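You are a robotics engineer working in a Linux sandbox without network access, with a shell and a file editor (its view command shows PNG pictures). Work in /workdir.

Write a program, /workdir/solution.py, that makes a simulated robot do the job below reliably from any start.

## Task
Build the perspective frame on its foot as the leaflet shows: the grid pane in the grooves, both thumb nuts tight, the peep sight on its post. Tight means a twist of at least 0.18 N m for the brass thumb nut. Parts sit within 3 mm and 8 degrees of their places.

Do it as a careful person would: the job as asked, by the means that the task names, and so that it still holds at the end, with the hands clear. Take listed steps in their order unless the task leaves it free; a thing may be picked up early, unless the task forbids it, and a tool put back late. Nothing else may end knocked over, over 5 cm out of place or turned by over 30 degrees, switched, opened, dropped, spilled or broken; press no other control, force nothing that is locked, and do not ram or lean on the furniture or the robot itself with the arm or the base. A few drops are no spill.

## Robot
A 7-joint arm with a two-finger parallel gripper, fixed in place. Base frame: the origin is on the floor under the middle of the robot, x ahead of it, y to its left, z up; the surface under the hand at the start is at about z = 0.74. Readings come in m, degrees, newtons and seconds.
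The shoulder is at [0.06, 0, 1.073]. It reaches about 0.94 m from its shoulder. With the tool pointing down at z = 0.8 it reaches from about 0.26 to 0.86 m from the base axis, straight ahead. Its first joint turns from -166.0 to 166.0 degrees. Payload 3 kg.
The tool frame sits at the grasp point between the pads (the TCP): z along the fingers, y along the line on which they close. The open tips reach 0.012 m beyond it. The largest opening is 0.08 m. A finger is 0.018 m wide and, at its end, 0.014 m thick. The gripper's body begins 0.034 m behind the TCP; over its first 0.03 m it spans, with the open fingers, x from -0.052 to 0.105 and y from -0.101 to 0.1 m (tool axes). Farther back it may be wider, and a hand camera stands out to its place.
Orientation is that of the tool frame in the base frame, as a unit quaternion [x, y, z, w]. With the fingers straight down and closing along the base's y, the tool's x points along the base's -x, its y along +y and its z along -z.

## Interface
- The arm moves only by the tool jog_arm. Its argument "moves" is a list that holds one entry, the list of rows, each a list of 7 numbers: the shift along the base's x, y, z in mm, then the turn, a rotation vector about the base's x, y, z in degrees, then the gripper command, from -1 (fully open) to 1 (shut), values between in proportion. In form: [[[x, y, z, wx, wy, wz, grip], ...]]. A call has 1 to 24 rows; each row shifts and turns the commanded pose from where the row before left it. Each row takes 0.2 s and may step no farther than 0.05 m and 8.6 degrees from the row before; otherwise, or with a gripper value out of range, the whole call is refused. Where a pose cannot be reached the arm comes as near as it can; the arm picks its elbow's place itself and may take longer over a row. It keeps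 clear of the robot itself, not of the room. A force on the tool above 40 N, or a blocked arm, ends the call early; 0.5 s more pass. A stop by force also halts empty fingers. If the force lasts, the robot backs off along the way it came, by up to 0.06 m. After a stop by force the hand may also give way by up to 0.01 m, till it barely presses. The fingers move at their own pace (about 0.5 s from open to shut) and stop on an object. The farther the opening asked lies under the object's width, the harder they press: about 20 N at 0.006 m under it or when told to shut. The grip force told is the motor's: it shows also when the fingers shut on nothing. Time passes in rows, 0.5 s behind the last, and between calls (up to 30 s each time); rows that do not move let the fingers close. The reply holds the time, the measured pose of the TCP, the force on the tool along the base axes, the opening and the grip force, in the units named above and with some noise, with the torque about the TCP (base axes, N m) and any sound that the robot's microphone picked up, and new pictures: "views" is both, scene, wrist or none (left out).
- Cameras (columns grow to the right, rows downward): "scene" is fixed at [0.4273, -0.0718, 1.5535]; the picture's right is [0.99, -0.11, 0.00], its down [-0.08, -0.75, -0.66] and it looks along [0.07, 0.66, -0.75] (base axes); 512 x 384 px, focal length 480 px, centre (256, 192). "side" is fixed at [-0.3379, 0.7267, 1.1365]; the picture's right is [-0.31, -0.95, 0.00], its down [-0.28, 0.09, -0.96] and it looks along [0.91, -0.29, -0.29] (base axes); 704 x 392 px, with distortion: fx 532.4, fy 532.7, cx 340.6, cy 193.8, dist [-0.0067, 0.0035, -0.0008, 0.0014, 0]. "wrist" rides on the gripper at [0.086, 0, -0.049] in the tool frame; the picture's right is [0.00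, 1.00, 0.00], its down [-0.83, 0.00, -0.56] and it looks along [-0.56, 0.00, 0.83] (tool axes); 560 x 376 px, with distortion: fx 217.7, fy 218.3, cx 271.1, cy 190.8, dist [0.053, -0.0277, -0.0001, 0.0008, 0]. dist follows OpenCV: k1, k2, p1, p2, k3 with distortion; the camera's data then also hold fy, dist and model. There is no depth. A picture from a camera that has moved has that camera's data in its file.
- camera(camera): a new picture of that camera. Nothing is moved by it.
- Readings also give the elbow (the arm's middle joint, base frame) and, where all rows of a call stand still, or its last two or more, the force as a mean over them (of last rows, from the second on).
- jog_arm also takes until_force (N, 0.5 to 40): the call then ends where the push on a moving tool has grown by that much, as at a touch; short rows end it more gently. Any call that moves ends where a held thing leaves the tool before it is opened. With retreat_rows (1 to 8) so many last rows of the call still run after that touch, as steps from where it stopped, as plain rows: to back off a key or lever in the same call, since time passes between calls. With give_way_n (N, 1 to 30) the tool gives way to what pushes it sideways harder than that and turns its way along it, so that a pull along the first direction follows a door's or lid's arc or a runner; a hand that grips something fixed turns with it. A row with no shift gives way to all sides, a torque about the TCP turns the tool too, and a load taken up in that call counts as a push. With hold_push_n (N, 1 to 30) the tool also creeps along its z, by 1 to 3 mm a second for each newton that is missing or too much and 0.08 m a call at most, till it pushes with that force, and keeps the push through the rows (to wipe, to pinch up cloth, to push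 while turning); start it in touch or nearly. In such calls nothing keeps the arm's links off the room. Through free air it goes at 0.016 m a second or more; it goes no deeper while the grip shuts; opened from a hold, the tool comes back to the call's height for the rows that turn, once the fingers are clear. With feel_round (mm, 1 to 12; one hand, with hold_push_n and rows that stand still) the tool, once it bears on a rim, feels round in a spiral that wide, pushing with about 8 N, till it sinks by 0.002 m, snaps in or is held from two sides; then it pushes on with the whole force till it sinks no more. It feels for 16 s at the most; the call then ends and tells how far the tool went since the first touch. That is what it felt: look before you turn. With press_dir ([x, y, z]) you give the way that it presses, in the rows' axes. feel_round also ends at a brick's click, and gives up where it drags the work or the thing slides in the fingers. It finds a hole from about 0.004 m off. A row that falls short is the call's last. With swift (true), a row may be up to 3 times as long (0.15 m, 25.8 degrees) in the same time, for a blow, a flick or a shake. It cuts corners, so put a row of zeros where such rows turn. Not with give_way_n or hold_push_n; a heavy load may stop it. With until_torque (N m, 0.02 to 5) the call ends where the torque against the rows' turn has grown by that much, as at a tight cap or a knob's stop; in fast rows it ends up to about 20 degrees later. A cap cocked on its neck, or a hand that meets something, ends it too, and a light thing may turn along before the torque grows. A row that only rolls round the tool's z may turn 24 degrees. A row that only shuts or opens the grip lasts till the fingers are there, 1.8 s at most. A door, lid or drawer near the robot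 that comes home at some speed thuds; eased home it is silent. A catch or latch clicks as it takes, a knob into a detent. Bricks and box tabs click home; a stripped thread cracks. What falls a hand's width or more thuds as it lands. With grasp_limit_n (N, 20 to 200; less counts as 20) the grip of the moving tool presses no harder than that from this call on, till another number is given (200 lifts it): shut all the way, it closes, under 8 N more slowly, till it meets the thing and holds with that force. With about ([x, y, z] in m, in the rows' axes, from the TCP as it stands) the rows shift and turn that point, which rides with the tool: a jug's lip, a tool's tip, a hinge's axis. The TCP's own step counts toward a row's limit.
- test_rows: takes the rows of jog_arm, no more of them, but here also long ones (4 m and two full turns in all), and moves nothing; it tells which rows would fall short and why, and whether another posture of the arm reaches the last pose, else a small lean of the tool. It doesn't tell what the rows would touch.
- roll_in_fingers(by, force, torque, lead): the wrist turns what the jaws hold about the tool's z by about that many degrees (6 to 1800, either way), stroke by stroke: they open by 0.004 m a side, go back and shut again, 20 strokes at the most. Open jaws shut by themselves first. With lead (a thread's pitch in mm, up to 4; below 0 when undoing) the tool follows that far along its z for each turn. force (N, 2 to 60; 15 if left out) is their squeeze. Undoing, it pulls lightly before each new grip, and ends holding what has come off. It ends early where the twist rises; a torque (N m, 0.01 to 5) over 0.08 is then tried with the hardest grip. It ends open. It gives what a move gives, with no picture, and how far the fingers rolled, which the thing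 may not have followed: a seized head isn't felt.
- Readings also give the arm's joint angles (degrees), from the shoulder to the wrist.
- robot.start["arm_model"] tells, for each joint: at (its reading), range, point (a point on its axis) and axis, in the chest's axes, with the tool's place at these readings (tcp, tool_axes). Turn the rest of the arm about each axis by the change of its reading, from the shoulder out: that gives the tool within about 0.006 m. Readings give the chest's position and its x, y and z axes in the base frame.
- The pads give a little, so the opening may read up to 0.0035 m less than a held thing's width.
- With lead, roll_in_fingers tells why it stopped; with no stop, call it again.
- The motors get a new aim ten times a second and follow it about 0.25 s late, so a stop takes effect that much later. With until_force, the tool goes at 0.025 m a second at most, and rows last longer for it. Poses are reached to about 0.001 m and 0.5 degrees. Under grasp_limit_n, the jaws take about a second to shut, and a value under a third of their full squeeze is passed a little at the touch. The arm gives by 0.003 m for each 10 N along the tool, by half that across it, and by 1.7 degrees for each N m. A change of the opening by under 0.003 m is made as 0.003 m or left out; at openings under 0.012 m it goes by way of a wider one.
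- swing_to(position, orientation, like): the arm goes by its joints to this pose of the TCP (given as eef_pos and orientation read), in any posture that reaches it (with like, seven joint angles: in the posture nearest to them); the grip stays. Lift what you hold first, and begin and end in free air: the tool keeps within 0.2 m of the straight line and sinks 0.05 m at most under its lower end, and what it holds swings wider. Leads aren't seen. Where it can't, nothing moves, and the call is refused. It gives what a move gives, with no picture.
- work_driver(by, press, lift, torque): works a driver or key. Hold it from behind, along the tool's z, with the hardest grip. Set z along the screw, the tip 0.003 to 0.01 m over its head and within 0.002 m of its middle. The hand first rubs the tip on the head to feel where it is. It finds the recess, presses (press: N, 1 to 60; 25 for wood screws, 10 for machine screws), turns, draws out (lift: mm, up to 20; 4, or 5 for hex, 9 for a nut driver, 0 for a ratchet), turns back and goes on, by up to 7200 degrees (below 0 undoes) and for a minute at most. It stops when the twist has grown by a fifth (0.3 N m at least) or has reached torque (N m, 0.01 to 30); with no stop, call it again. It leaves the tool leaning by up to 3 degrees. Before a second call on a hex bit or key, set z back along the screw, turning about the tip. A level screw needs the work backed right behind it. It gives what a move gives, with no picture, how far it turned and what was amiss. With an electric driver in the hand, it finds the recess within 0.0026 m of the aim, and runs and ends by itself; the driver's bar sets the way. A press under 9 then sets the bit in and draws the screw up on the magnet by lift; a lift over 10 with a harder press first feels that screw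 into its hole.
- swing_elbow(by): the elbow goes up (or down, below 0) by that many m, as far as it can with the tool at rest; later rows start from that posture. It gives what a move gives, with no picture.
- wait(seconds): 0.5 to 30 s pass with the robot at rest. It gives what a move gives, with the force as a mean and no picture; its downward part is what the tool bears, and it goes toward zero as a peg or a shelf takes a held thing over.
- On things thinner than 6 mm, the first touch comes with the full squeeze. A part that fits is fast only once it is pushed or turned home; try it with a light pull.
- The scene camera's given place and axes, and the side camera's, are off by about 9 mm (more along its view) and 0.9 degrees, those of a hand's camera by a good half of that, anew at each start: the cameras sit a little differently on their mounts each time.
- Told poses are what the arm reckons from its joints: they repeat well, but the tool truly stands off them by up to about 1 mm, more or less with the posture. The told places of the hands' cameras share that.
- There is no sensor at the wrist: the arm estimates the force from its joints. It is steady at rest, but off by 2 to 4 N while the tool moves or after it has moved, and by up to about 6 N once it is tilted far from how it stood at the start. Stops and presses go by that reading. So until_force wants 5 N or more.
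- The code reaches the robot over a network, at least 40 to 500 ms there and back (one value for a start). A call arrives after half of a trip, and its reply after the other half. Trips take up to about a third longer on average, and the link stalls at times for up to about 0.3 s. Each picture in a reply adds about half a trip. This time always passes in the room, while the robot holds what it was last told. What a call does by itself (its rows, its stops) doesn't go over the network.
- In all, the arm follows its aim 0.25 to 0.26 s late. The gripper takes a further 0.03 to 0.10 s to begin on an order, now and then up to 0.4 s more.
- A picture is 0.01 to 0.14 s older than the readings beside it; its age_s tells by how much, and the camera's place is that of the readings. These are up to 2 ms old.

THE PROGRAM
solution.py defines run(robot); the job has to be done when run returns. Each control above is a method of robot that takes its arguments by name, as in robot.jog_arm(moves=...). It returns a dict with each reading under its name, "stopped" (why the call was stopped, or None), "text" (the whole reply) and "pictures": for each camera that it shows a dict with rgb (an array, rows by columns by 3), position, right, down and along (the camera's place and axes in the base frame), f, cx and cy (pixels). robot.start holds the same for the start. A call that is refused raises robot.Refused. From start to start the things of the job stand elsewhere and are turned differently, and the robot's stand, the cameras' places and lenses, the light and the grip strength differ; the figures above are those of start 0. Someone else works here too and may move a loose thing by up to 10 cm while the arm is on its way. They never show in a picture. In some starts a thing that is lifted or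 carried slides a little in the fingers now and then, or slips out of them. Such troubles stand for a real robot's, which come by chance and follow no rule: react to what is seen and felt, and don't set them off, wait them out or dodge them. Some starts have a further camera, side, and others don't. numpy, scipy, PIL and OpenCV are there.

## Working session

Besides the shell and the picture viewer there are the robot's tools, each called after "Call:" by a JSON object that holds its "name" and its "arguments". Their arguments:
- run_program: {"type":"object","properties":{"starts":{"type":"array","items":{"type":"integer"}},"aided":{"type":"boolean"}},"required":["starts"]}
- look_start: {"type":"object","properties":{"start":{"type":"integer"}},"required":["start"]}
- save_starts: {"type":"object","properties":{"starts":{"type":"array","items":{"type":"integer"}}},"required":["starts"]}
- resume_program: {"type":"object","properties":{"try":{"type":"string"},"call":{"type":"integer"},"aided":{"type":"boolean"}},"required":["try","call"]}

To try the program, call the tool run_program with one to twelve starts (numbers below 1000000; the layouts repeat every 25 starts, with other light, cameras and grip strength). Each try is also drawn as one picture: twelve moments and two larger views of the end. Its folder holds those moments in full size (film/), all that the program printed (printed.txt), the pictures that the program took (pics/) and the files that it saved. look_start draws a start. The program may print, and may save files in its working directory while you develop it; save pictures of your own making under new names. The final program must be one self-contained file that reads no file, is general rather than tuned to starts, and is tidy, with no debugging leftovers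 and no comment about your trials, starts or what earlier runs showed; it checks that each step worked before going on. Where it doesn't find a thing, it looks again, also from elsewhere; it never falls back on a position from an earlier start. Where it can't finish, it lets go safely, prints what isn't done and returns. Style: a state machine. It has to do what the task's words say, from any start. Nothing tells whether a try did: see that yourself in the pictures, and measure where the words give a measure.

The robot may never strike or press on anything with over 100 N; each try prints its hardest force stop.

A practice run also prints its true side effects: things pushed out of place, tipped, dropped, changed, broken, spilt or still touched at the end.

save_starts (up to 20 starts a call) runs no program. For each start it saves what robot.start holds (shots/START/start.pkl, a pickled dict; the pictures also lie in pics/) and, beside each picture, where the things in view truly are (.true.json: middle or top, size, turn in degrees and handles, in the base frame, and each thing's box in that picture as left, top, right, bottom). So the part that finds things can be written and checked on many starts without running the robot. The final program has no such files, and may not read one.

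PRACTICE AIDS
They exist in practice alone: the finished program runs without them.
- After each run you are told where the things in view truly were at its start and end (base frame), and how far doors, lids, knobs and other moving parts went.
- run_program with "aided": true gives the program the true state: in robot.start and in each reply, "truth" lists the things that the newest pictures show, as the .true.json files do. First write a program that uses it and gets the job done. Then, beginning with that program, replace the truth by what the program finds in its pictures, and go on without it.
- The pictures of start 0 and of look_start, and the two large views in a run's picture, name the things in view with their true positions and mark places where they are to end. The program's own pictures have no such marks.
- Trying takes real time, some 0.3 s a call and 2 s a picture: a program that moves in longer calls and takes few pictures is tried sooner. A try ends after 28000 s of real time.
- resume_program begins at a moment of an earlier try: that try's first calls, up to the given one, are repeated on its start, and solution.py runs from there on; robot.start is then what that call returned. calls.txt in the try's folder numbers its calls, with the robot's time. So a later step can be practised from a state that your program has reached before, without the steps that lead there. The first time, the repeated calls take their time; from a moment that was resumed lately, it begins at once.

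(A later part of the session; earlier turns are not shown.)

```bash
cd /workdir && cat src/b_models.py && sed -n 296,316p src/f_job.py
```

```text
# --------------------------------------------------------------------------------------
# The kit. Board axes: x along its length, y away from the robot, z up from the table (mm)
# --------------------------------------------------------------------------------------
TABLE_HEIGHT = 0.74
BOARD_SIZE = (680, 310)
BOARD_TOP = 12
FOOT_SIZE = (240, 190)
FOOT_TOP = 36
ROD_X, ROD_Y, ROD_TOP = 90, 60, 178
ROD_TIP = 9.5 * MM
MORTISE_Y, MORTISE_DEPTH = -68, 14
SILL_FLOOR = 12
STILE_HEIGHT = 110
STILE_BORE = -2.5
RAIL_HEIGHT = 12
POST_SHOULDER = 60.5
PANE_SIZE = (163, 3.6, 109)
HALF_TURN = turn(Z, 180)


def spot(x, y, z, heading=0.0):
    return shift(x * MM, y * MM, z * MM) @ turn(Z, heading)


def board_shape():
    shape = Shape(10).prism(centred(*BOARD_SIZE), 0, BOARD_TOP)
    shape.solid(centred(176, 22, 240, 90), BOARD_TOP, 30).solid(centred(34, 26, 200, 0), BOARD_TOP, 28.5)
    for x, y in itertools.product((1, -1), repeat=2):
        shape.solid(centred(30, 8, x * 113, y * 99.5), BOARD_TOP, 21)
        shape.solid(centred(8, 30, x * 124.5, y * 88), BOARD_TOP, 21)
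    for x in (183, 247):
        shape.solid(ring(6, x, -86, 8), BOARD_TOP, 17)
    for y in (-50, 50):
        shape.solid(ring(6, -305, y, 8), BOARD_TOP, 48)
    return shape.finish()


def foot_shape():
    shape = Shape(4).prism(centred(*FOOT_SIZE), 16, FOOT_TOP, ends=(False, True))
    shape.mark(centred(18.8, 10.8, 0, MORTISE_Y), FOOT_TOP).mark(rectangle(-110, -20, -83, -67), FOOT_TOP)
    for side in (1, -1):
        shape.prism(ring(6, side * ROD_X, ROD_Y, 16), FOOT_TOP, ROD_TOP, ends=(False, False))
    return shape.finish()


def room_shape():
    """The leaflet, leaning back behind the board, and the wall behind it."""
    leaflet = np.array([[174, 0], [330, 0], [330, 272], [318, 272]], float)
    return Shape().solid(leaflet, -215, 215, ALONG_X).solid(rectangle(-700, 700, 330, 500), 0, 900).finish()


def sill_shape():
    section = np.array([[-13.4, 0], [13.4, 0], [13.4, 18], [11, 18], [9.4, SILL_FLOOR],
                        [-9.4, SILL_FLOOR], [-11, 18], [-13.4, 18]])
    pieces = [rectangle(-13.4, 13.4, 0, SILL_FLOOR), section[1:5], section[[5, 6, 7, 0]]]
    shape = Shape(2.5).prism(section, -108, 108, ALONG_X, pieces)
    for side in (1, -1):
        shape.bore(7, side * ROD_X, 0, 0, SILL_FLOOR)
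    return shape.finish()


def rail_shape():
    shape = Shape(2.5).prism(centred(216, 18), 0, RAIL_HEIGHT)
    for side in (1, -1):
        shape.bore(7, side * ROD_X, 0, 0, RAIL_HEIGHT)
    return shape.finish()


def stile_shape():
    section = np.array([[-11.5, -9], [11.5, -9], [11.5, -2.5], [5.5, -2.5], [5.5, 2.5], [11.5, 2.5],
                        [11.5, 9], [-11.5, 9]])
    pieces = [rectangle(-11.5, 5.5, -9, 9), rectangle(0, 11.5, -9, -2.5), rectangle(0, 11.5, 2.5, 9)]
    return Shape().prism(section, 0, STILE_HEIGHT, pieces=pieces).bore(7, STILE_BORE, 0, 0, STILE_HEIGHT).finish()


def pane_shape():
    shape = Shape(3).prism(centred(*PANE_SIZE[:2]), 0, PANE_SIZE[2])
    for face in (1, -1):
        for x in range(-72, 73, 24):
            shape.line((x, face, 6.5), (x, face, 102.5), face * Y, face * Y, kind=2)
        for z in np.arange(6.5, 103, 24):
            shape.line((-72, face, z), (72, face, z), face * Y, face * Y, kind=2)
    return shape.finish()


def nut_shape():
    shape = Shape(1.5).prism(ring(28, sides=14), 4, 14).prism(ring(14, sides=14), 0, 4, ends=(True, False))
    return shape.bore(6.6, 0, 0, 0, 14).finish()


def post_shape():
    return Shape().prism(centred(18, 10), 0, POST_SHOULDER).prism(centred(11, 6), POST_SHOULDER, 70.5).finish()


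def sight_shape():
    shape = Shape(1.5).prism(centred(20, 14), 0, 16).prism(ring(30, 0, 29, 28), -2.5, 2.5, ALONG_Y)
    return shape.bore(7, 0, 29, -2.5, 2.5, ALONG_Y).finish()


class Kind:
    """What is known of one sort of part.

    rests: the turns that lay it on one of its steady sides. twins: the turns that leave it unchanged.
    grips: for the jaws, (closing axis, width, points to close on), in mm.
    close_up: the shape to look for from between the fingers, if that is another.
    """

    def __init__(self, name, shape, colour, rests, twins, grips, close_up=None):
        self.name, self.shape, self.colour, self.grips = name, shape, colour, grips
        self.close_up = close_up or shape
        self.rests = [np.eye(4)] + [turn(axis, degrees) for axis, degrees in rests]
        middle = pose(shape.middle)
        self.twins = [np.eye(4)] + [middle @ turn(axis, degrees) @ inverse(middle) for axis, degrees in twins]
        self.skin = shape.skin(4 * MM)
        core = shape.skin(2 * MM, 1.6 * MM)
        self.core = core[np.random.default_rng(0).permutation(len(core))[:60]]

    def levelled(self, place):
        """The place turned about the part's middle until it lies on the nearest steady side."""
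        ups = [place[:3, :3] @ (rest @ twin)[2, :3] for rest in self.rests for twin in self.twins]
        up = max(ups, key=lambda direction: direction[2])
        centre = pose(carry(place, self.shape.middle))
        return centre @ turn(unit(np.cross(up, Z)), angle_between(up, Z)) @ inverse(centre) @ place


ON_ANY_SIDE = [(X, 90), (X, -90), (Y, 90), (Y, -90)]
ANY_WAY_ROUND = [(X, 180), (Y, 180), (Z, 180)]
ALONG_A_BAR = (0, 28.5, 50, 72, 96)
SILL = Kind("sill", sill_shape(), "wood", [(X, 90), (X, -90), (X, 180)], [(Z, 180)],
            [(Y, 26.8, [(x, 0, 12) for x in ALONG_A_BAR]), (Z, 18, [(x, 0, 9) for x in ALONG_A_BAR])])
RAIL = Kind("head rail", rail_shape(), "wood", [(X, 90), (X, -90), (X, 180)], ANY_WAY_ROUND,
            [(axis, width, [(x, 0, 6) for x in ALONG_A_BAR]) for axis, width in ((Y, 18), (Z, 12))])
STILE = Kind("stile", stile_shape(), "wood", ON_ANY_SIDE, [(X, 180)],
             [(axis, width, [(0, 0, z) for z in (98, 80, 55)]) for axis, width in ((X, 23), (Y, 18))])
PANE = Kind("grid pane", pane_shape(), "grid", [(X, 90)], ANY_WAY_ROUND,
            [(Y, 3.6, [(x, 0, 99) for x in (8, 30, 50, 58, 70)])],
            Shape(0.8).prism(centred(*PANE_SIZE[:2]), 0, PANE_SIZE[2]).finish())
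NUT = Kind("thumb nut", nut_shape(), "brass", [(X, 90), (X, -90), (X, 180)], [(Z, k * 360 / 14) for k in range(1, 14)],
           [(axis, 27.3, [(0, 0, 10)]) for axis in (X, Y)])
POST = Kind("post", post_shape(), "wood", ON_ANY_SIDE, [(Z, 180)],
            [(axis, width, [(0, 0, z) for z in (51, 38, 20)]) for axis, width in ((X, 18), (Y, 10))])
SIGHT = Kind("peep sight", sight_shape(), "black", [(X, 99), (X, -99), (Y, 80), (Y, -80), (Y, 90)], [(Z, 180)],
             [(Y, 14, [(0, 0, 10)]), (Y, 5, [(0, 0, 30)]), (X, 20, [(0, 0, 7)]), (X, 30, [(0, 0, 29)])])
BOARD, FOOT, ROOM = board_shape(), foot_shape(), room_shape()
HOLDERS = {STILE: [spot(-302.5, 50, BOARD_TOP), spot(-302.5, -50, BOARD_TOP)],
           PANE: [spot(240, 90, 16)], POST: [spot(200, 0, 16)]}


class Seat:
    """A part's place in the foot's axes.

    The part goes in from depth mm above it, is pressed home with press newtons, and is steered
    by a point up to guide mm above its own bottom.
    """

    def __init__(self, name, kind, place, depth, press, guide=0):
        self.name, self.kind, self.place, self.press = name, kind, place, press
        self.depth, self.guide = depth * MM, guide * MM

    def course(self, height, lean=0.0):
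        """The part's pose at this height over the seat, leaning towards the robot by lean degrees."""
        pivot = shift(*self.place[:2, 3], self.place[2, 3] + height + self.guide * ramp(self.depth - height, ROD_TIP, 3 * ROD_TIP))
        return pivot @ turn(X, lean) @ inverse(pivot) @ shift(z=height) @ self.place

    def holds(self, place, reach=2.5 * MM, rise=2.5 * MM):
        """Whether a part at this place (in the foot's axes) is in the seat, or no more than rise above it."""
        middle = self.kind.shape.middle
        way = carry(place, middle) - carry(self.place, middle)
        turns = [inverse(self.place @ twin) @ place for twin in self.kind.twins]
        angle = min(angle_between(off[:3, 2], Z) if self.kind is NUT else math.degrees(np.linalg.norm(rotation_vector(off)))
                    for off in turns)
        return np.linalg.norm(way[:2]) < reach and -reach < way[2] < rise and angle < 7


def leaflet_steps():
    floor = FOOT_TOP + SILL_FLOOR
    head = floor + STILE_HEIGHT
    crown = head + RAIL_HEIGHT
    socket = FOOT_TOP - MORTISE_DEPTH
    return [Seat("the sill", SILL, spot(0, ROD_Y, FOOT_TOP), ROD_TOP - FOOT_TOP, 8, SILL_FLOOR / 2),
            Seat("the right stile", STILE, spot(ROD_X + STILE_BORE, ROD_Y, floor, 180), ROD_TOP - floor, 8),
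            Seat("the left stile", STILE, spot(-ROD_X - STILE_BORE, ROD_Y, floor), ROD_TOP - floor, 8),
            Seat("the grid pane", PANE, spot(0, ROD_Y, floor), STILE_HEIGHT, 8, 100),
            Seat("the head rail", RAIL, spot(0, ROD_Y, head), ROD_TOP - head, 8, RAIL_HEIGHT / 2),
            Seat("the right thumb nut", NUT, spot(ROD_X, ROD_Y, crown), ROD_TOP - crown, 8),
            Seat("the left thumb nut", NUT, spot(-ROD_X, ROD_Y, crown), ROD_TOP - crown, 8),
            Seat("the post", POST, spot(0, MORTISE_Y, socket), MORTISE_DEPTH, 12),
            Seat("the peep sight", SIGHT, spot(0, MORTISE_Y, socket + POST_SHOULDER), 9.5, 12)]


# --------------------------------------------------------------------------------------
# The hand, in tool axes
# --------------------------------------------------------------------------------------
CAMERA_TILT = math.radians(34.2)
CAMERA_MOUNT = pose((0.0858, 0, -0.0484), np.c_[Y, [-math.cos(CAMERA_TILT), 0, -math.sin(CAMERA_TILT)],
                                                [-math.sin(CAMERA_TILT), 0, math.cos(CAMERA_TILT)]])
POINTING_DOWN = pose(rotation=np.diag([-1.0, 1.0, -1.0]))
PANE_HOLD = spot(8, 0, 99, 180) @ POINTING_DOWN


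def palm_shape():
    body = np.array([[-32, -126], [32, -126], [32, -90], [21, -34], [-21, -34], [-32, -90]], float)
    shape = Shape().solid(body, -103, 103, ALONG_Y).solid(rectangle(-52, -20, -18, 18), -86, -44)
    shape.solid(centred(27, 27), -23, 4, CAMERA_MOUNT)
    shape.solid(np.array([[20, -100], [26, -110], [90, -68], [84, -58]], float), -6, 6, ALONG_Y)
    shape.solid(ring(96, sides=12), -265, -105).solid(rectangle(-38, 38, -92, 0), -160, -105)
    return shape.finish()


@functools.lru_cache(maxsize=None)
def finger_shape(opening, spare=0.0):
    """Both fingers at this opening (m), made thicker all round by spare (mm)."""
    shape = Shape()
    inner = opening / 2 / MM - spare
    for side in (np.eye(4), HALF_TURN):
        shape.solid(rectangle(-9 - spare, 9 + spare, inner, inner + 14 + 2 * spare), -9, 12 + spare, side)
        shank = np.array([[inner + 7, -40], [inner + 27 + 2 * spare, -40], [inner + 27 + 2 * spare, -28],
                          [inner + 16 + 2 * spare, -7], [inner + 3, -7]])
        shape.solid(shank, -10.5 - spare, 10.5 + spare, side @ ALONG_X)
    return shape.finish()


PALM = palm_shape()
        DEBUG.B = bench.board  # DEBUG
        DEBUG.say('calibration %.2f' % support, DEBUG.step(offset(CAMERA_MOUNT, self.mount)))  # DEBUG
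        self.pale = pale_wood(pictures, bench.foot)
        self.locate(pictures)
        self.scene_camera = align(scene, bench.things(), bench.board @ inverse(rough) @ scene.camera)
        DEBUG.say('scene %.2f' % Fit([scene], FOOT, bench.foot, spread(.1, .1, .01, .01), [], (1.5,)).support)  # DEBUG
        self.rounds = 0
        return self.choose

    def review(self):
        """Looks the bench over again, since a part that fell or was moved may have disturbed others."""
        pictures = self.overview(50)
        for part in self.bench.parts:
            if part.kind is POST:
                part.seat = None
        self.locate(pictures)
        if self.part.place is None:
            raise Setback(f"the {self.part.kind.name} is nowhere to be seen")
        self.part.merit = 0.0
        return self.choose
```

```bash
cd /workdir && cat src/e_plan.py
```

```text
# --------------------------------------------------------------------------------------
# Planning: which grasp, where to set a part down for a better one, and which way to go
# --------------------------------------------------------------------------------------
HOVER = 15 * MM
APPROACH = 45 * MM
SAG = 25 * MM
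SLACKS = (2.2 * MM, 1.2 * MM, 0.3 * MM)
DETOUR = 45
PALM_POINTS = PALM.skin(7 * MM)
FINGER_TIPS = np.array(list(itertools.product((9, -9), (3.5, -3.5, 17.5, -17.5), (12,)))) * MM
PARKING = [(x, y) for x in (-70, 0, 70) for y in (-25, -62)] + [(x, y) for x in (-200, 200) for y in (-100, -30)]
PARKING += [(x, -230) for x in (-150, 0, 150)] + [(-85, -80), (0, -82), (85, -80)]
STANDING = [(0, -128), (0, -142), (0, -35), (0, -190), (0, -230), (120, -230), (-120, -230)]


@functools.lru_cache(maxsize=None)
def finger_points(opening):
    return finger_shape(opening).skin(2.5 * MM)


class Grasps:
    """Ways to hold a kind of part: tool poses in its axes, jaw widths, and how poor a hold each gives.

    Grasps that differ only by one of the part's twins have the same family, a number among the founders.
    """

    def __init__(self, kind):
        poses, widths = [], []
        asides = (0, 4, -4, 8, -8) if kind.shape.radius < 30 * MM else (0,)
        for axis, width, points in kind.grips:
            pointing = Y if abs(axis[2]) > 0.5 else -Z
            for closing, pitch in itertools.product((axis, -axis), np.arange(0, 360, 7.5)):
                axes = np.c_[np.cross(closing, pointing), closing, pointing] @ turn(Y, pitch)[:3, :3]
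                for point, aside, back in itertools.product(points, asides, (0, 3, 6, 9, 12, 14.5, 17)):
                    poses.append(pose((point + axes @ [aside, 0, -back]) * MM, axes))
                    widths.append(width * MM)
        poses, widths = np.array(poses), np.array(widths)

        def met(outline, beyond):
            points = np.stack(np.meshgrid(*outline), -1).reshape(-1, 3) * MM
            reach = (widths[:, None, None] / 2 + beyond * MM) * Y
            return np.array([kind.shape.holds(carry(poses, points + side * reach)).sum(1) for side in (1, -1)])

        area = 4 * met((np.arange(-8, 9, 2), 0, np.arange(-7, 12, 2)), -0.8).min(0)
        fitting = (area >= 20) & ~met((np.linspace(-10, 10, 7), 0, np.linspace(-8, 13, 7)), 1).any(0)
        middle = carry(inverse(poses), kind.shape.middle[None])[:, 0]
        costs = 2 * (1 - area / area.max()) + 150 / np.maximum(area, 1) + np.linalg.norm(middle, axis=1) / 0.05
        if kind is RAIL:
            ends = carry(inverse(poses @ CAMERA_MOUNT), kind.shape.middle + np.outer([108, -108], X) * MM)
            in_view = (np.abs(ends[..., 1]) < 0.78 * ends[..., 2]) & (np.linalg.norm(ends, axis=2) < 0.11)
            costs += 4 * ~in_view.any(1)
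        self.founders = poses[fitting]
        poses = np.vstack([twin @ self.founders for twin in kind.twins])
        distinct = np.unique(np.round(poses.reshape(-1, 16) + 1e-7, 4), axis=0, return_index=True)[1]
        self.poses, self.family = poses[distinct], distinct % len(self.founders)
        self.widths, self.costs = widths[fitting][self.family], costs[fitting][self.family]


grasps_of = functools.lru_cache(maxsize=None)(Grasps)


def withdrawal(tool):
    """The way, as near to straight up as may be, by which open fingers leave a part without touching it."""
    return unit(Z - tool[2, 1] * tool[:3, 1])


class Planner:
    """Plans the way of one part to its seat, or of the empty hand, among the other things as they stand now."""

    def __init__(self, linkage, bench, part=None, seat=None):
        self.linkage, self.bench, self.seat = linkage, bench, seat
        self.kind = part and part.kind
        self.relief = Relief(bench.board, bench.things(part))
        self.slack = SLACKS[0]

    def effort(self, tools, lift):
        """How hard it is to bring the tool down to these poses from lift above; infinite if it can't be done."""
        efforts = np.full(len(tools), np.inf)
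        able = np.flatnonzero(slant(tools) < 72)
        able = able[self.relief.gaps(carry(tools[able], PALM.hull)).min(1, initial=1) > 4 * MM]
        if len(able):
            raised = tools[able]
            raised[:, 2, 3] += np.broadcast_to(lift, len(tools))[able]
            (low, low_strain), (high, high_strain) = self.linkage.posture(tools[able]), self.linkage.posture(raised)
            smooth = np.abs(low[:, 6] - high[:, 6]) < 100
            efforts[able] = np.where(smooth, low_strain + high_strain + (slant(raised) / 22) ** 2, np.inf)
        return efforts

    def hand_clear(self, tools, opening):
        return (self.relief.gaps(carry(tools, finger_points(opening)), 1).min() > self.slack
                and self.relief.gaps(carry(tools, PALM_POINTS), 5).min() > 2 * MM + self.slack)

    def open_to(self, tool, place, width, spares=(18, 12, 7)):
        """The opening with which the hand can come to, or leave, the part at this place; None if there is none."""
        way = np.array([pose(withdrawal(tool) * back * MM) @ tool for back in (0, 8, 18, 30, 45)])
        skin = None
        for spare in spares:
            opening = round(width + spare * MM, 3)
            if self.hand_clear(way[::2], opening):
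                if skin is None:
                    skin = carry(inverse(way) @ place, self.kind.skin).reshape(-1, 3)
                    skin = skin[(skin[:, 2] < 15 * MM) & (np.abs(skin[:, 1]) < 0.11)]
                    if PALM.holds(skin, 2 * MM).any():
                        return None
                if not finger_shape(opening).holds(skin, 1.5 * MM).any():
                    return opening
        return None

    def within_reach(self, tool):
        """The pose, drawn towards the shoulder as far as it takes to reach it, and its posture; None if it can't be."""
        inward = unit((self.linkage.shoulder - tool[:3, 3]) * [1, 1, 0])
        tools = np.array([pose(inward * way * MM) @ tool for way in range(0, 151, 10)])
        joints, strain = self.linkage.posture(tools)
        index = np.argmin(strain + np.arange(len(tools)) / 2)
        return (tools[index], joints[index]) if np.isfinite(strain[index]) else None

    def free(self, tools, cloud, berth):
        return self.relief.gaps(carry(tools, cloud), berth).min() > berth * MM / 2

    def route(self, start, joints, goal, opening, load):
        """A way to the goal: straight up, a swing of the joints, straight down. load: points that ride along.

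        Returns the poses before and after the swing and the posture after it, or None.
        """
        cloud = np.vstack([PALM_POINTS[::2], finger_points(opening)[::7], load])
        goal_joints, strain = self.linkage.posture(goal)
        if not np.isfinite(strain[0]):
            return None
        rises = (0, 0.03, 0.07, 0.12, 0.18, 0.25)
        ends = [[(end, posture) if rise == 0 else self.within_reach(shift(z=rise) @ end) for rise in rises]
                for end, posture in ((start, joints), (goal, goal_joints[0]))]
        for first, last in sorted(itertools.product(range(len(rises)), repeat=2), key=sum):
            if not ends[0][first] or not ends[1][last]:
                continue
            (top, top_joints), (over, over_joints) = ends[0][first], ends[1][last]
            if max(abs(top_joints[6] - joints[6]), abs(over_joints[6] - goal_joints[0, 6])) > 100:
                continue
            swing = self.linkage.forward(np.linspace(top_joints, over_joints, 25))[0]
            legs = [np.linspace(low, high, 12)[2:] for low, high in ((start, top), (goal, over))]
            sagging = self.relief.gaps(carry(swing, load), 16).min(initial=SAG) < SAG
            if not sagging and self.free(swing, cloud, 16) and all(self.free(leg, cloud, 2) for leg in legs):
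                return top, over, over_joints
        return None

    def viewpoints(self, point, count, seen_from=()):
        """Tool poses from which the camera has a clear view of the point, from sides as different as may be."""
        tools = np.array([pose(point) @ turn(Z, heading) @ turn(Y, pitch) @ POINTING_DOWN @ shift(z=-distance * MM)
                          for heading in range(0, 360, 20) for pitch in (15, -5, -22) for distance in (100, 150)])
        eyes = (tools @ CAMERA_MOUNT)[:, :3, 3]
        rays = point + np.linspace(0.15, 1, 30)[:, None, None] * (eyes - point)
        costs = self.effort(tools, 0) + np.linalg.norm(eyes - point, axis=1) / 0.05 + 8 * (self.relief.gaps(rays, 5).min(0) < 0)
        costs[self.relief.gaps(carry(tools, np.vstack([PALM_POINTS[::2], finger_points(FULL_OPENING)[::9]])), 16).min(1) < HOVER] = np.inf
        directions, used, chosen = unit(eyes - point), [unit(eye - point) for eye in seen_from], []
        for _ in range(count):
            total = costs + sum(12 * ramp(directions @ direction, 0.5, 1) for direction in used)
            if np.isfinite(total.min()):
                chosen.append(tools[total.argmin()])
                used.append(directions[total.argmin()])
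        return chosen

    def lift(self, place):
        """How far the part has to rise from this place to be free of its holder."""
        return HOVER - min(0, self.relief.gaps(carry(place, self.kind.skin), 3).min())

    def seatings(self, holds):
        """For each hold: the effort of seating the part, by twin and lean, and the tool poses down in the seat."""
        seat = self.seat
        options = list(itertools.product(self.kind.twins, self.leans))
        efforts, tools = [], []
        for twin, lean in options:
            tools.append(self.bench.foot @ seat.course(0, lean) @ twin @ holds)
            effort = np.full(len(holds), 0.7 * lean ** 2 if self.kind in (SILL, RAIL) else 2.5 * lean)
            if self.kind is NUT:
                effort[(np.linalg.norm(holds[:, :2, 3], axis=1) > 1.5 * MM) | (slant(holds) > 4)] = np.inf
            able = np.isfinite(effort)
            effort[able] += self.effort(tools[-1][able], seat.depth + HOVER)
            bottom = carry(inverse(twin @ holds), np.zeros((1, 3)))[:, 0]
            view = np.abs(np.sum(unit(bottom - CAMERA_MOUNT[:3, 3]) * tools[-1][:, 2, :3], 1))
            efforts.append(effort + 4 * ramp(view, 0.93, 0.99) * (self.kind in (STILE, POST)))
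        return options, np.array(efforts), np.array(tools)

    def leans(self):
        """The leans to try: none if the seat is in easy reach, or if the hand can lean without the part."""
        seat = self.seat
        over = self.bench.foot @ seat.course(seat.depth + HOVER) @ shift(z=seat.guide) @ POINTING_DOWN
        easy = self.linkage.posture(over)[1][0] < 2
        return (0,) if easy or not (seat.guide or self.kind is NUT) else np.arange(0, 6.1 if self.kind is SILL else 11, 1.5)

    def seating(self, hold, width, joints=None):
        """The easiest way, from these joint angles, to seat a part held like this: (twin, lean, opening), or None."""
        options, efforts, tools = self.seatings(hold[None])
        if joints is not None:
            efforts[:, 0] += np.abs(self.linkage.posture(tools[:, 0])[0][:, 6] - joints[6]) / 120
        for index in np.argsort(efforts[:, 0])[:np.isfinite(efforts).sum()]:
            opening = self.open_to(tools[index, 0], tools[index, 0] @ inverse(hold), width, (10, 7, 15))
            if opening:
                return (*options[index], opening)
        return None

    def seating_efforts(self):
        """The least effort of seating the part with each of its grasps, not counting close shaves."""
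        grasps = grasps_of(self.kind)
        return self.seatings(grasps.founders)[1].min(0)[grasps.family]

    def pickings(self, place, further, rolls):
        """Ways to pick the part up at this place, easiest first: (effort, grasp number, tool pose, opening).

        further is what each grasp will cost afterwards. The jaws may stand askew to the part by the rolls.
        """
        grasps = grasps_of(self.kind)
        useful = np.flatnonzero(np.isfinite(further))
        rolls = [0, *rolls, *np.negative(rolls)]
        tools = np.vstack([place @ grasps.poses[useful] @ turn(X, roll) for roll in rolls])
        efforts = np.ravel([(grasps.costs + further)[useful] + abs(roll) for roll in rolls])
        closed = np.tile(grasps.widths[useful], len(rolls))[:, None, None] / 2 * np.sign(FINGER_TIPS) * Y
        efforts[self.relief.gaps(carry(tools, FINGER_TIPS + closed)).min(1) < self.slack] = np.inf
        able = np.isfinite(efforts)
        efforts[able] += self.effort(tools[able], max(APPROACH, self.lift(place)))
        order = (index for index in np.argsort(efforts)[:np.isfinite(efforts).sum()] if further[useful[index % len(useful)]] < np.inf)
        for index in itertools.islice(order, 900):
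            number = useful[index % len(useful)]
            opening = self.open_to(tools[index], place, grasps.widths[number])
            if opening:
                yield efforts[index], number, tools[index], opening

    def direct_picking(self, place):
        """The easiest picking from which the part can go straight to its seat, or None."""
        grasps, efforts = grasps_of(self.kind), self.seating_efforts
        for picking in self.pickings(place, efforts, (4, 8, 13, 17, 21) if self.kind is PANE else (4, 8, 13)):
            number = picking[1]
            if self.seating(grasps.poses[number], grasps.widths[number]):
                return picking
            efforts[grasps.family == grasps.family[number]] = np.inf
        return None

    def parking_places(self):
        """Steady poses of the part on free, level patches."""
        places = np.array([self.bench.board @ spot(x, y, 0, heading) @ rest @ pose(-self.kind.shape.middle)
                           for x, y in PARKING for heading in range(0, 360, 30) for rest in self.kind.rests])
        places = self.relief.settle(places, self.kind.skin)
        points = carry(places, self.kind.skin)
        floor = points[..., 2].min(1, keepdims=True)
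        level = np.abs(points[..., 2] - self.relief.gaps(points, 10) - floor).max(1) < 1 * MM
        level &= np.mean(np.abs(points[..., 2] - self.relief.gaps(points) - floor) < 1 * MM, 1) > 0.9
        beside_mortise = np.linalg.norm(carry(inverse(self.bench.foot), points)[..., :2] - [0, MORTISE_Y * MM], axis=2).min(1)
        return places[level & ((beside_mortise > 15 * MM) | (self.kind in (SILL, RAIL)))]

    def detour(self, places):
        """What it costs to go on from places that are not the last stop: more, the further from upright they are."""
        upright = np.max([(places @ twin)[..., 2, 2] for twin in self.kind.twins], 0)
        return DETOUR * (2 - upright)

    def promise(self):
        """Roughly what it costs to take the part to its seat from each parking place."""
        grasps, places = grasps_of(self.kind), self.parking_places
        costs = self.seating_efforts + grasps.costs
        best = np.argsort(costs)[:np.isfinite(costs).sum()]
        best = best[::1 + len(best) // 150]
        tools = (places[:, None] @ grasps.poses[best]).reshape(-1, 4, 4)
        efforts = self.effort(tools, HOVER)
        efforts[self.relief.gaps(carry(tools, finger_shape(0.04).hull)).min(1) < 1 * MM] = np.inf
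        direct = (efforts.reshape(len(places), -1) + costs[best]).min(1, initial=np.inf)
        return np.where(direct < DETOUR, direct, self.detour(places))

    def parkings(self, hold, width):
        """Ways to set down a part that is held like this, easiest first: (effort, place number, tool pose, opening).

        A part that will topple onto its place may be let go leaning, and then a little above it.
        """
        places, hull = self.parking_places, self.kind.shape.hull
        if self.kind is NUT:
            hold = turn(Z, -math.degrees(math.atan2(hold[1, 1], hold[0, 1]))) @ hold
        axes = places[:, :3, 0] if self.kind in (SILL, RAIL) else unit(places[:, :3, :3] @ hold[:3, 1] * [1, 1, 0])
        centres = stack(carry(places, self.kind.shape.middle[None])[:, 0], 0 * axes)
        tips = np.arange(-80, 81, 5)[:, None]
        poses = np.array([centres @ stack(0 * axes, axes * np.radians(tip)) @ inverse(centres) @ places for tip in tips])
        halves = np.split(np.diff(-carry(poses, hull)[..., 2].min(-1), axis=0) * np.sign(tips[1:] - 1), 2)
        limits = [5 * np.cumprod(half > 0, 0).sum(0) + 0.1 for half in (halves[0][::-1], halves[1])]
        squat, share = np.minimum(*limits) > 40, np.abs(tips) / np.where(tips < 0, *limits)
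        tip, number = np.nonzero(share < np.where(squat, 0.82, 0.3))
        tools = self.relief.settle(poses[tip, number], hull) @ hold
        drops = np.max([np.zeros(len(tools)), 7 * MM - self.relief.gaps(carry(tools, PALM.hull), 5).min(1),
                        2.5 * MM - self.relief.gaps(carry(tools, finger_shape(round(width + 7 * MM, 3)).hull), 2).min(1)], 0)
        tools[:, 2, 3] += drops
        efforts = np.where(drops <= np.where(squat[number], 25, 1) * MM, drops / MM, np.inf)
        efforts += self.promise[number] + 10 * share[tip, number] ** 2
        able = np.isfinite(efforts)
        efforts[able] += self.effort(tools[able], APPROACH)
        for index in np.argsort(efforts)[:min(60, np.isfinite(efforts).sum())]:
            opening = self.open_to(tools[index], tools[index] @ inverse(hold), width, (12, 7))
            if opening:
                yield efforts[index], number[index], tools[index], opening

    def parking(self, hold, width):
        """The easiest way to set the part down where it can be taken on from: (effort, place, tool pose, opening)."""
        for _ in range(8):
            effort, number, tool, opening = next(self.parkings(hold, width), (None,) * 4)
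            if effort is None:
                break
            place = self.parking_places[number]
            if self.promise[number] >= DETOUR or self.direct_picking(place):
                return effort, place, tool, opening
            self.promise[number] = self.detour(place)
        return None

    def standing(self, hold):
        """The easiest place to stand the pane on its edge while the hand goes from this hold to the middle, or None."""
        places = np.array([self.bench.board @ spot(x, y, 0, heading) for x, y in STANDING for heading in (0, 180)])
        places = self.relief.settle(places, PANE.skin)
        edge = carry(places, np.outer(np.linspace(-100, 100, 50), X) * MM)
        level = np.maximum(np.abs(self.relief.gaps(edge, 8)), np.abs(self.relief.gaps(edge))).max(1) < 1 * MM
        efforts = self.effort(places @ hold, APPROACH) + self.effort(places @ PANE_HOLD, APPROACH)
        for index in np.argsort(efforts + np.linspace(0, 3, len(places)))[:np.isfinite(efforts).sum()]:
            if level[index] and self.hand_clear(between(places[index] @ hold, places[index] @ PANE_HOLD, 0.02), 0.02):
                return places[index]
        return None

    def indirect_picking(self, place, to_beat):
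        """The easiest picking that leads on by way of a parking place, if it takes less effort than to_beat."""
        grasps, best = grasps_of(self.kind), None
        further = np.zeros(len(grasps.poses))
        for effort, number, tool, opening in itertools.islice(self.pickings(place, further, (4, 8, 13, 20, 28)), 30):
            if to_beat <= effort + 12:
                break
            parking = self.parking(grasps.poses[number], grasps.widths[number])
            if parking and effort + parking[0] + 8 < to_beat:
                to_beat = effort + parking[0] + 8
                best = to_beat, number, tool, opening
                DEBUG.via = parking  # DEBUG
            for twin in self.kind.twins:
                further[np.abs(grasps.poses - twin @ grasps.poses[number])[:, :3, :3].max((1, 2)) < 0.24] = np.inf
        return best

    def picking(self, place, may_park):
        """The easiest picking that leads to the seat, with as much room round the fingers as can be had."""
        for bound, self.slack in itertools.product((2 * DETOUR, np.inf), SLACKS):
            best = self.direct_picking(place)
            if may_park:
                best = self.indirect_picking(place, best[0] if best else bound) or best
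            if best:
                return best
        return None
```

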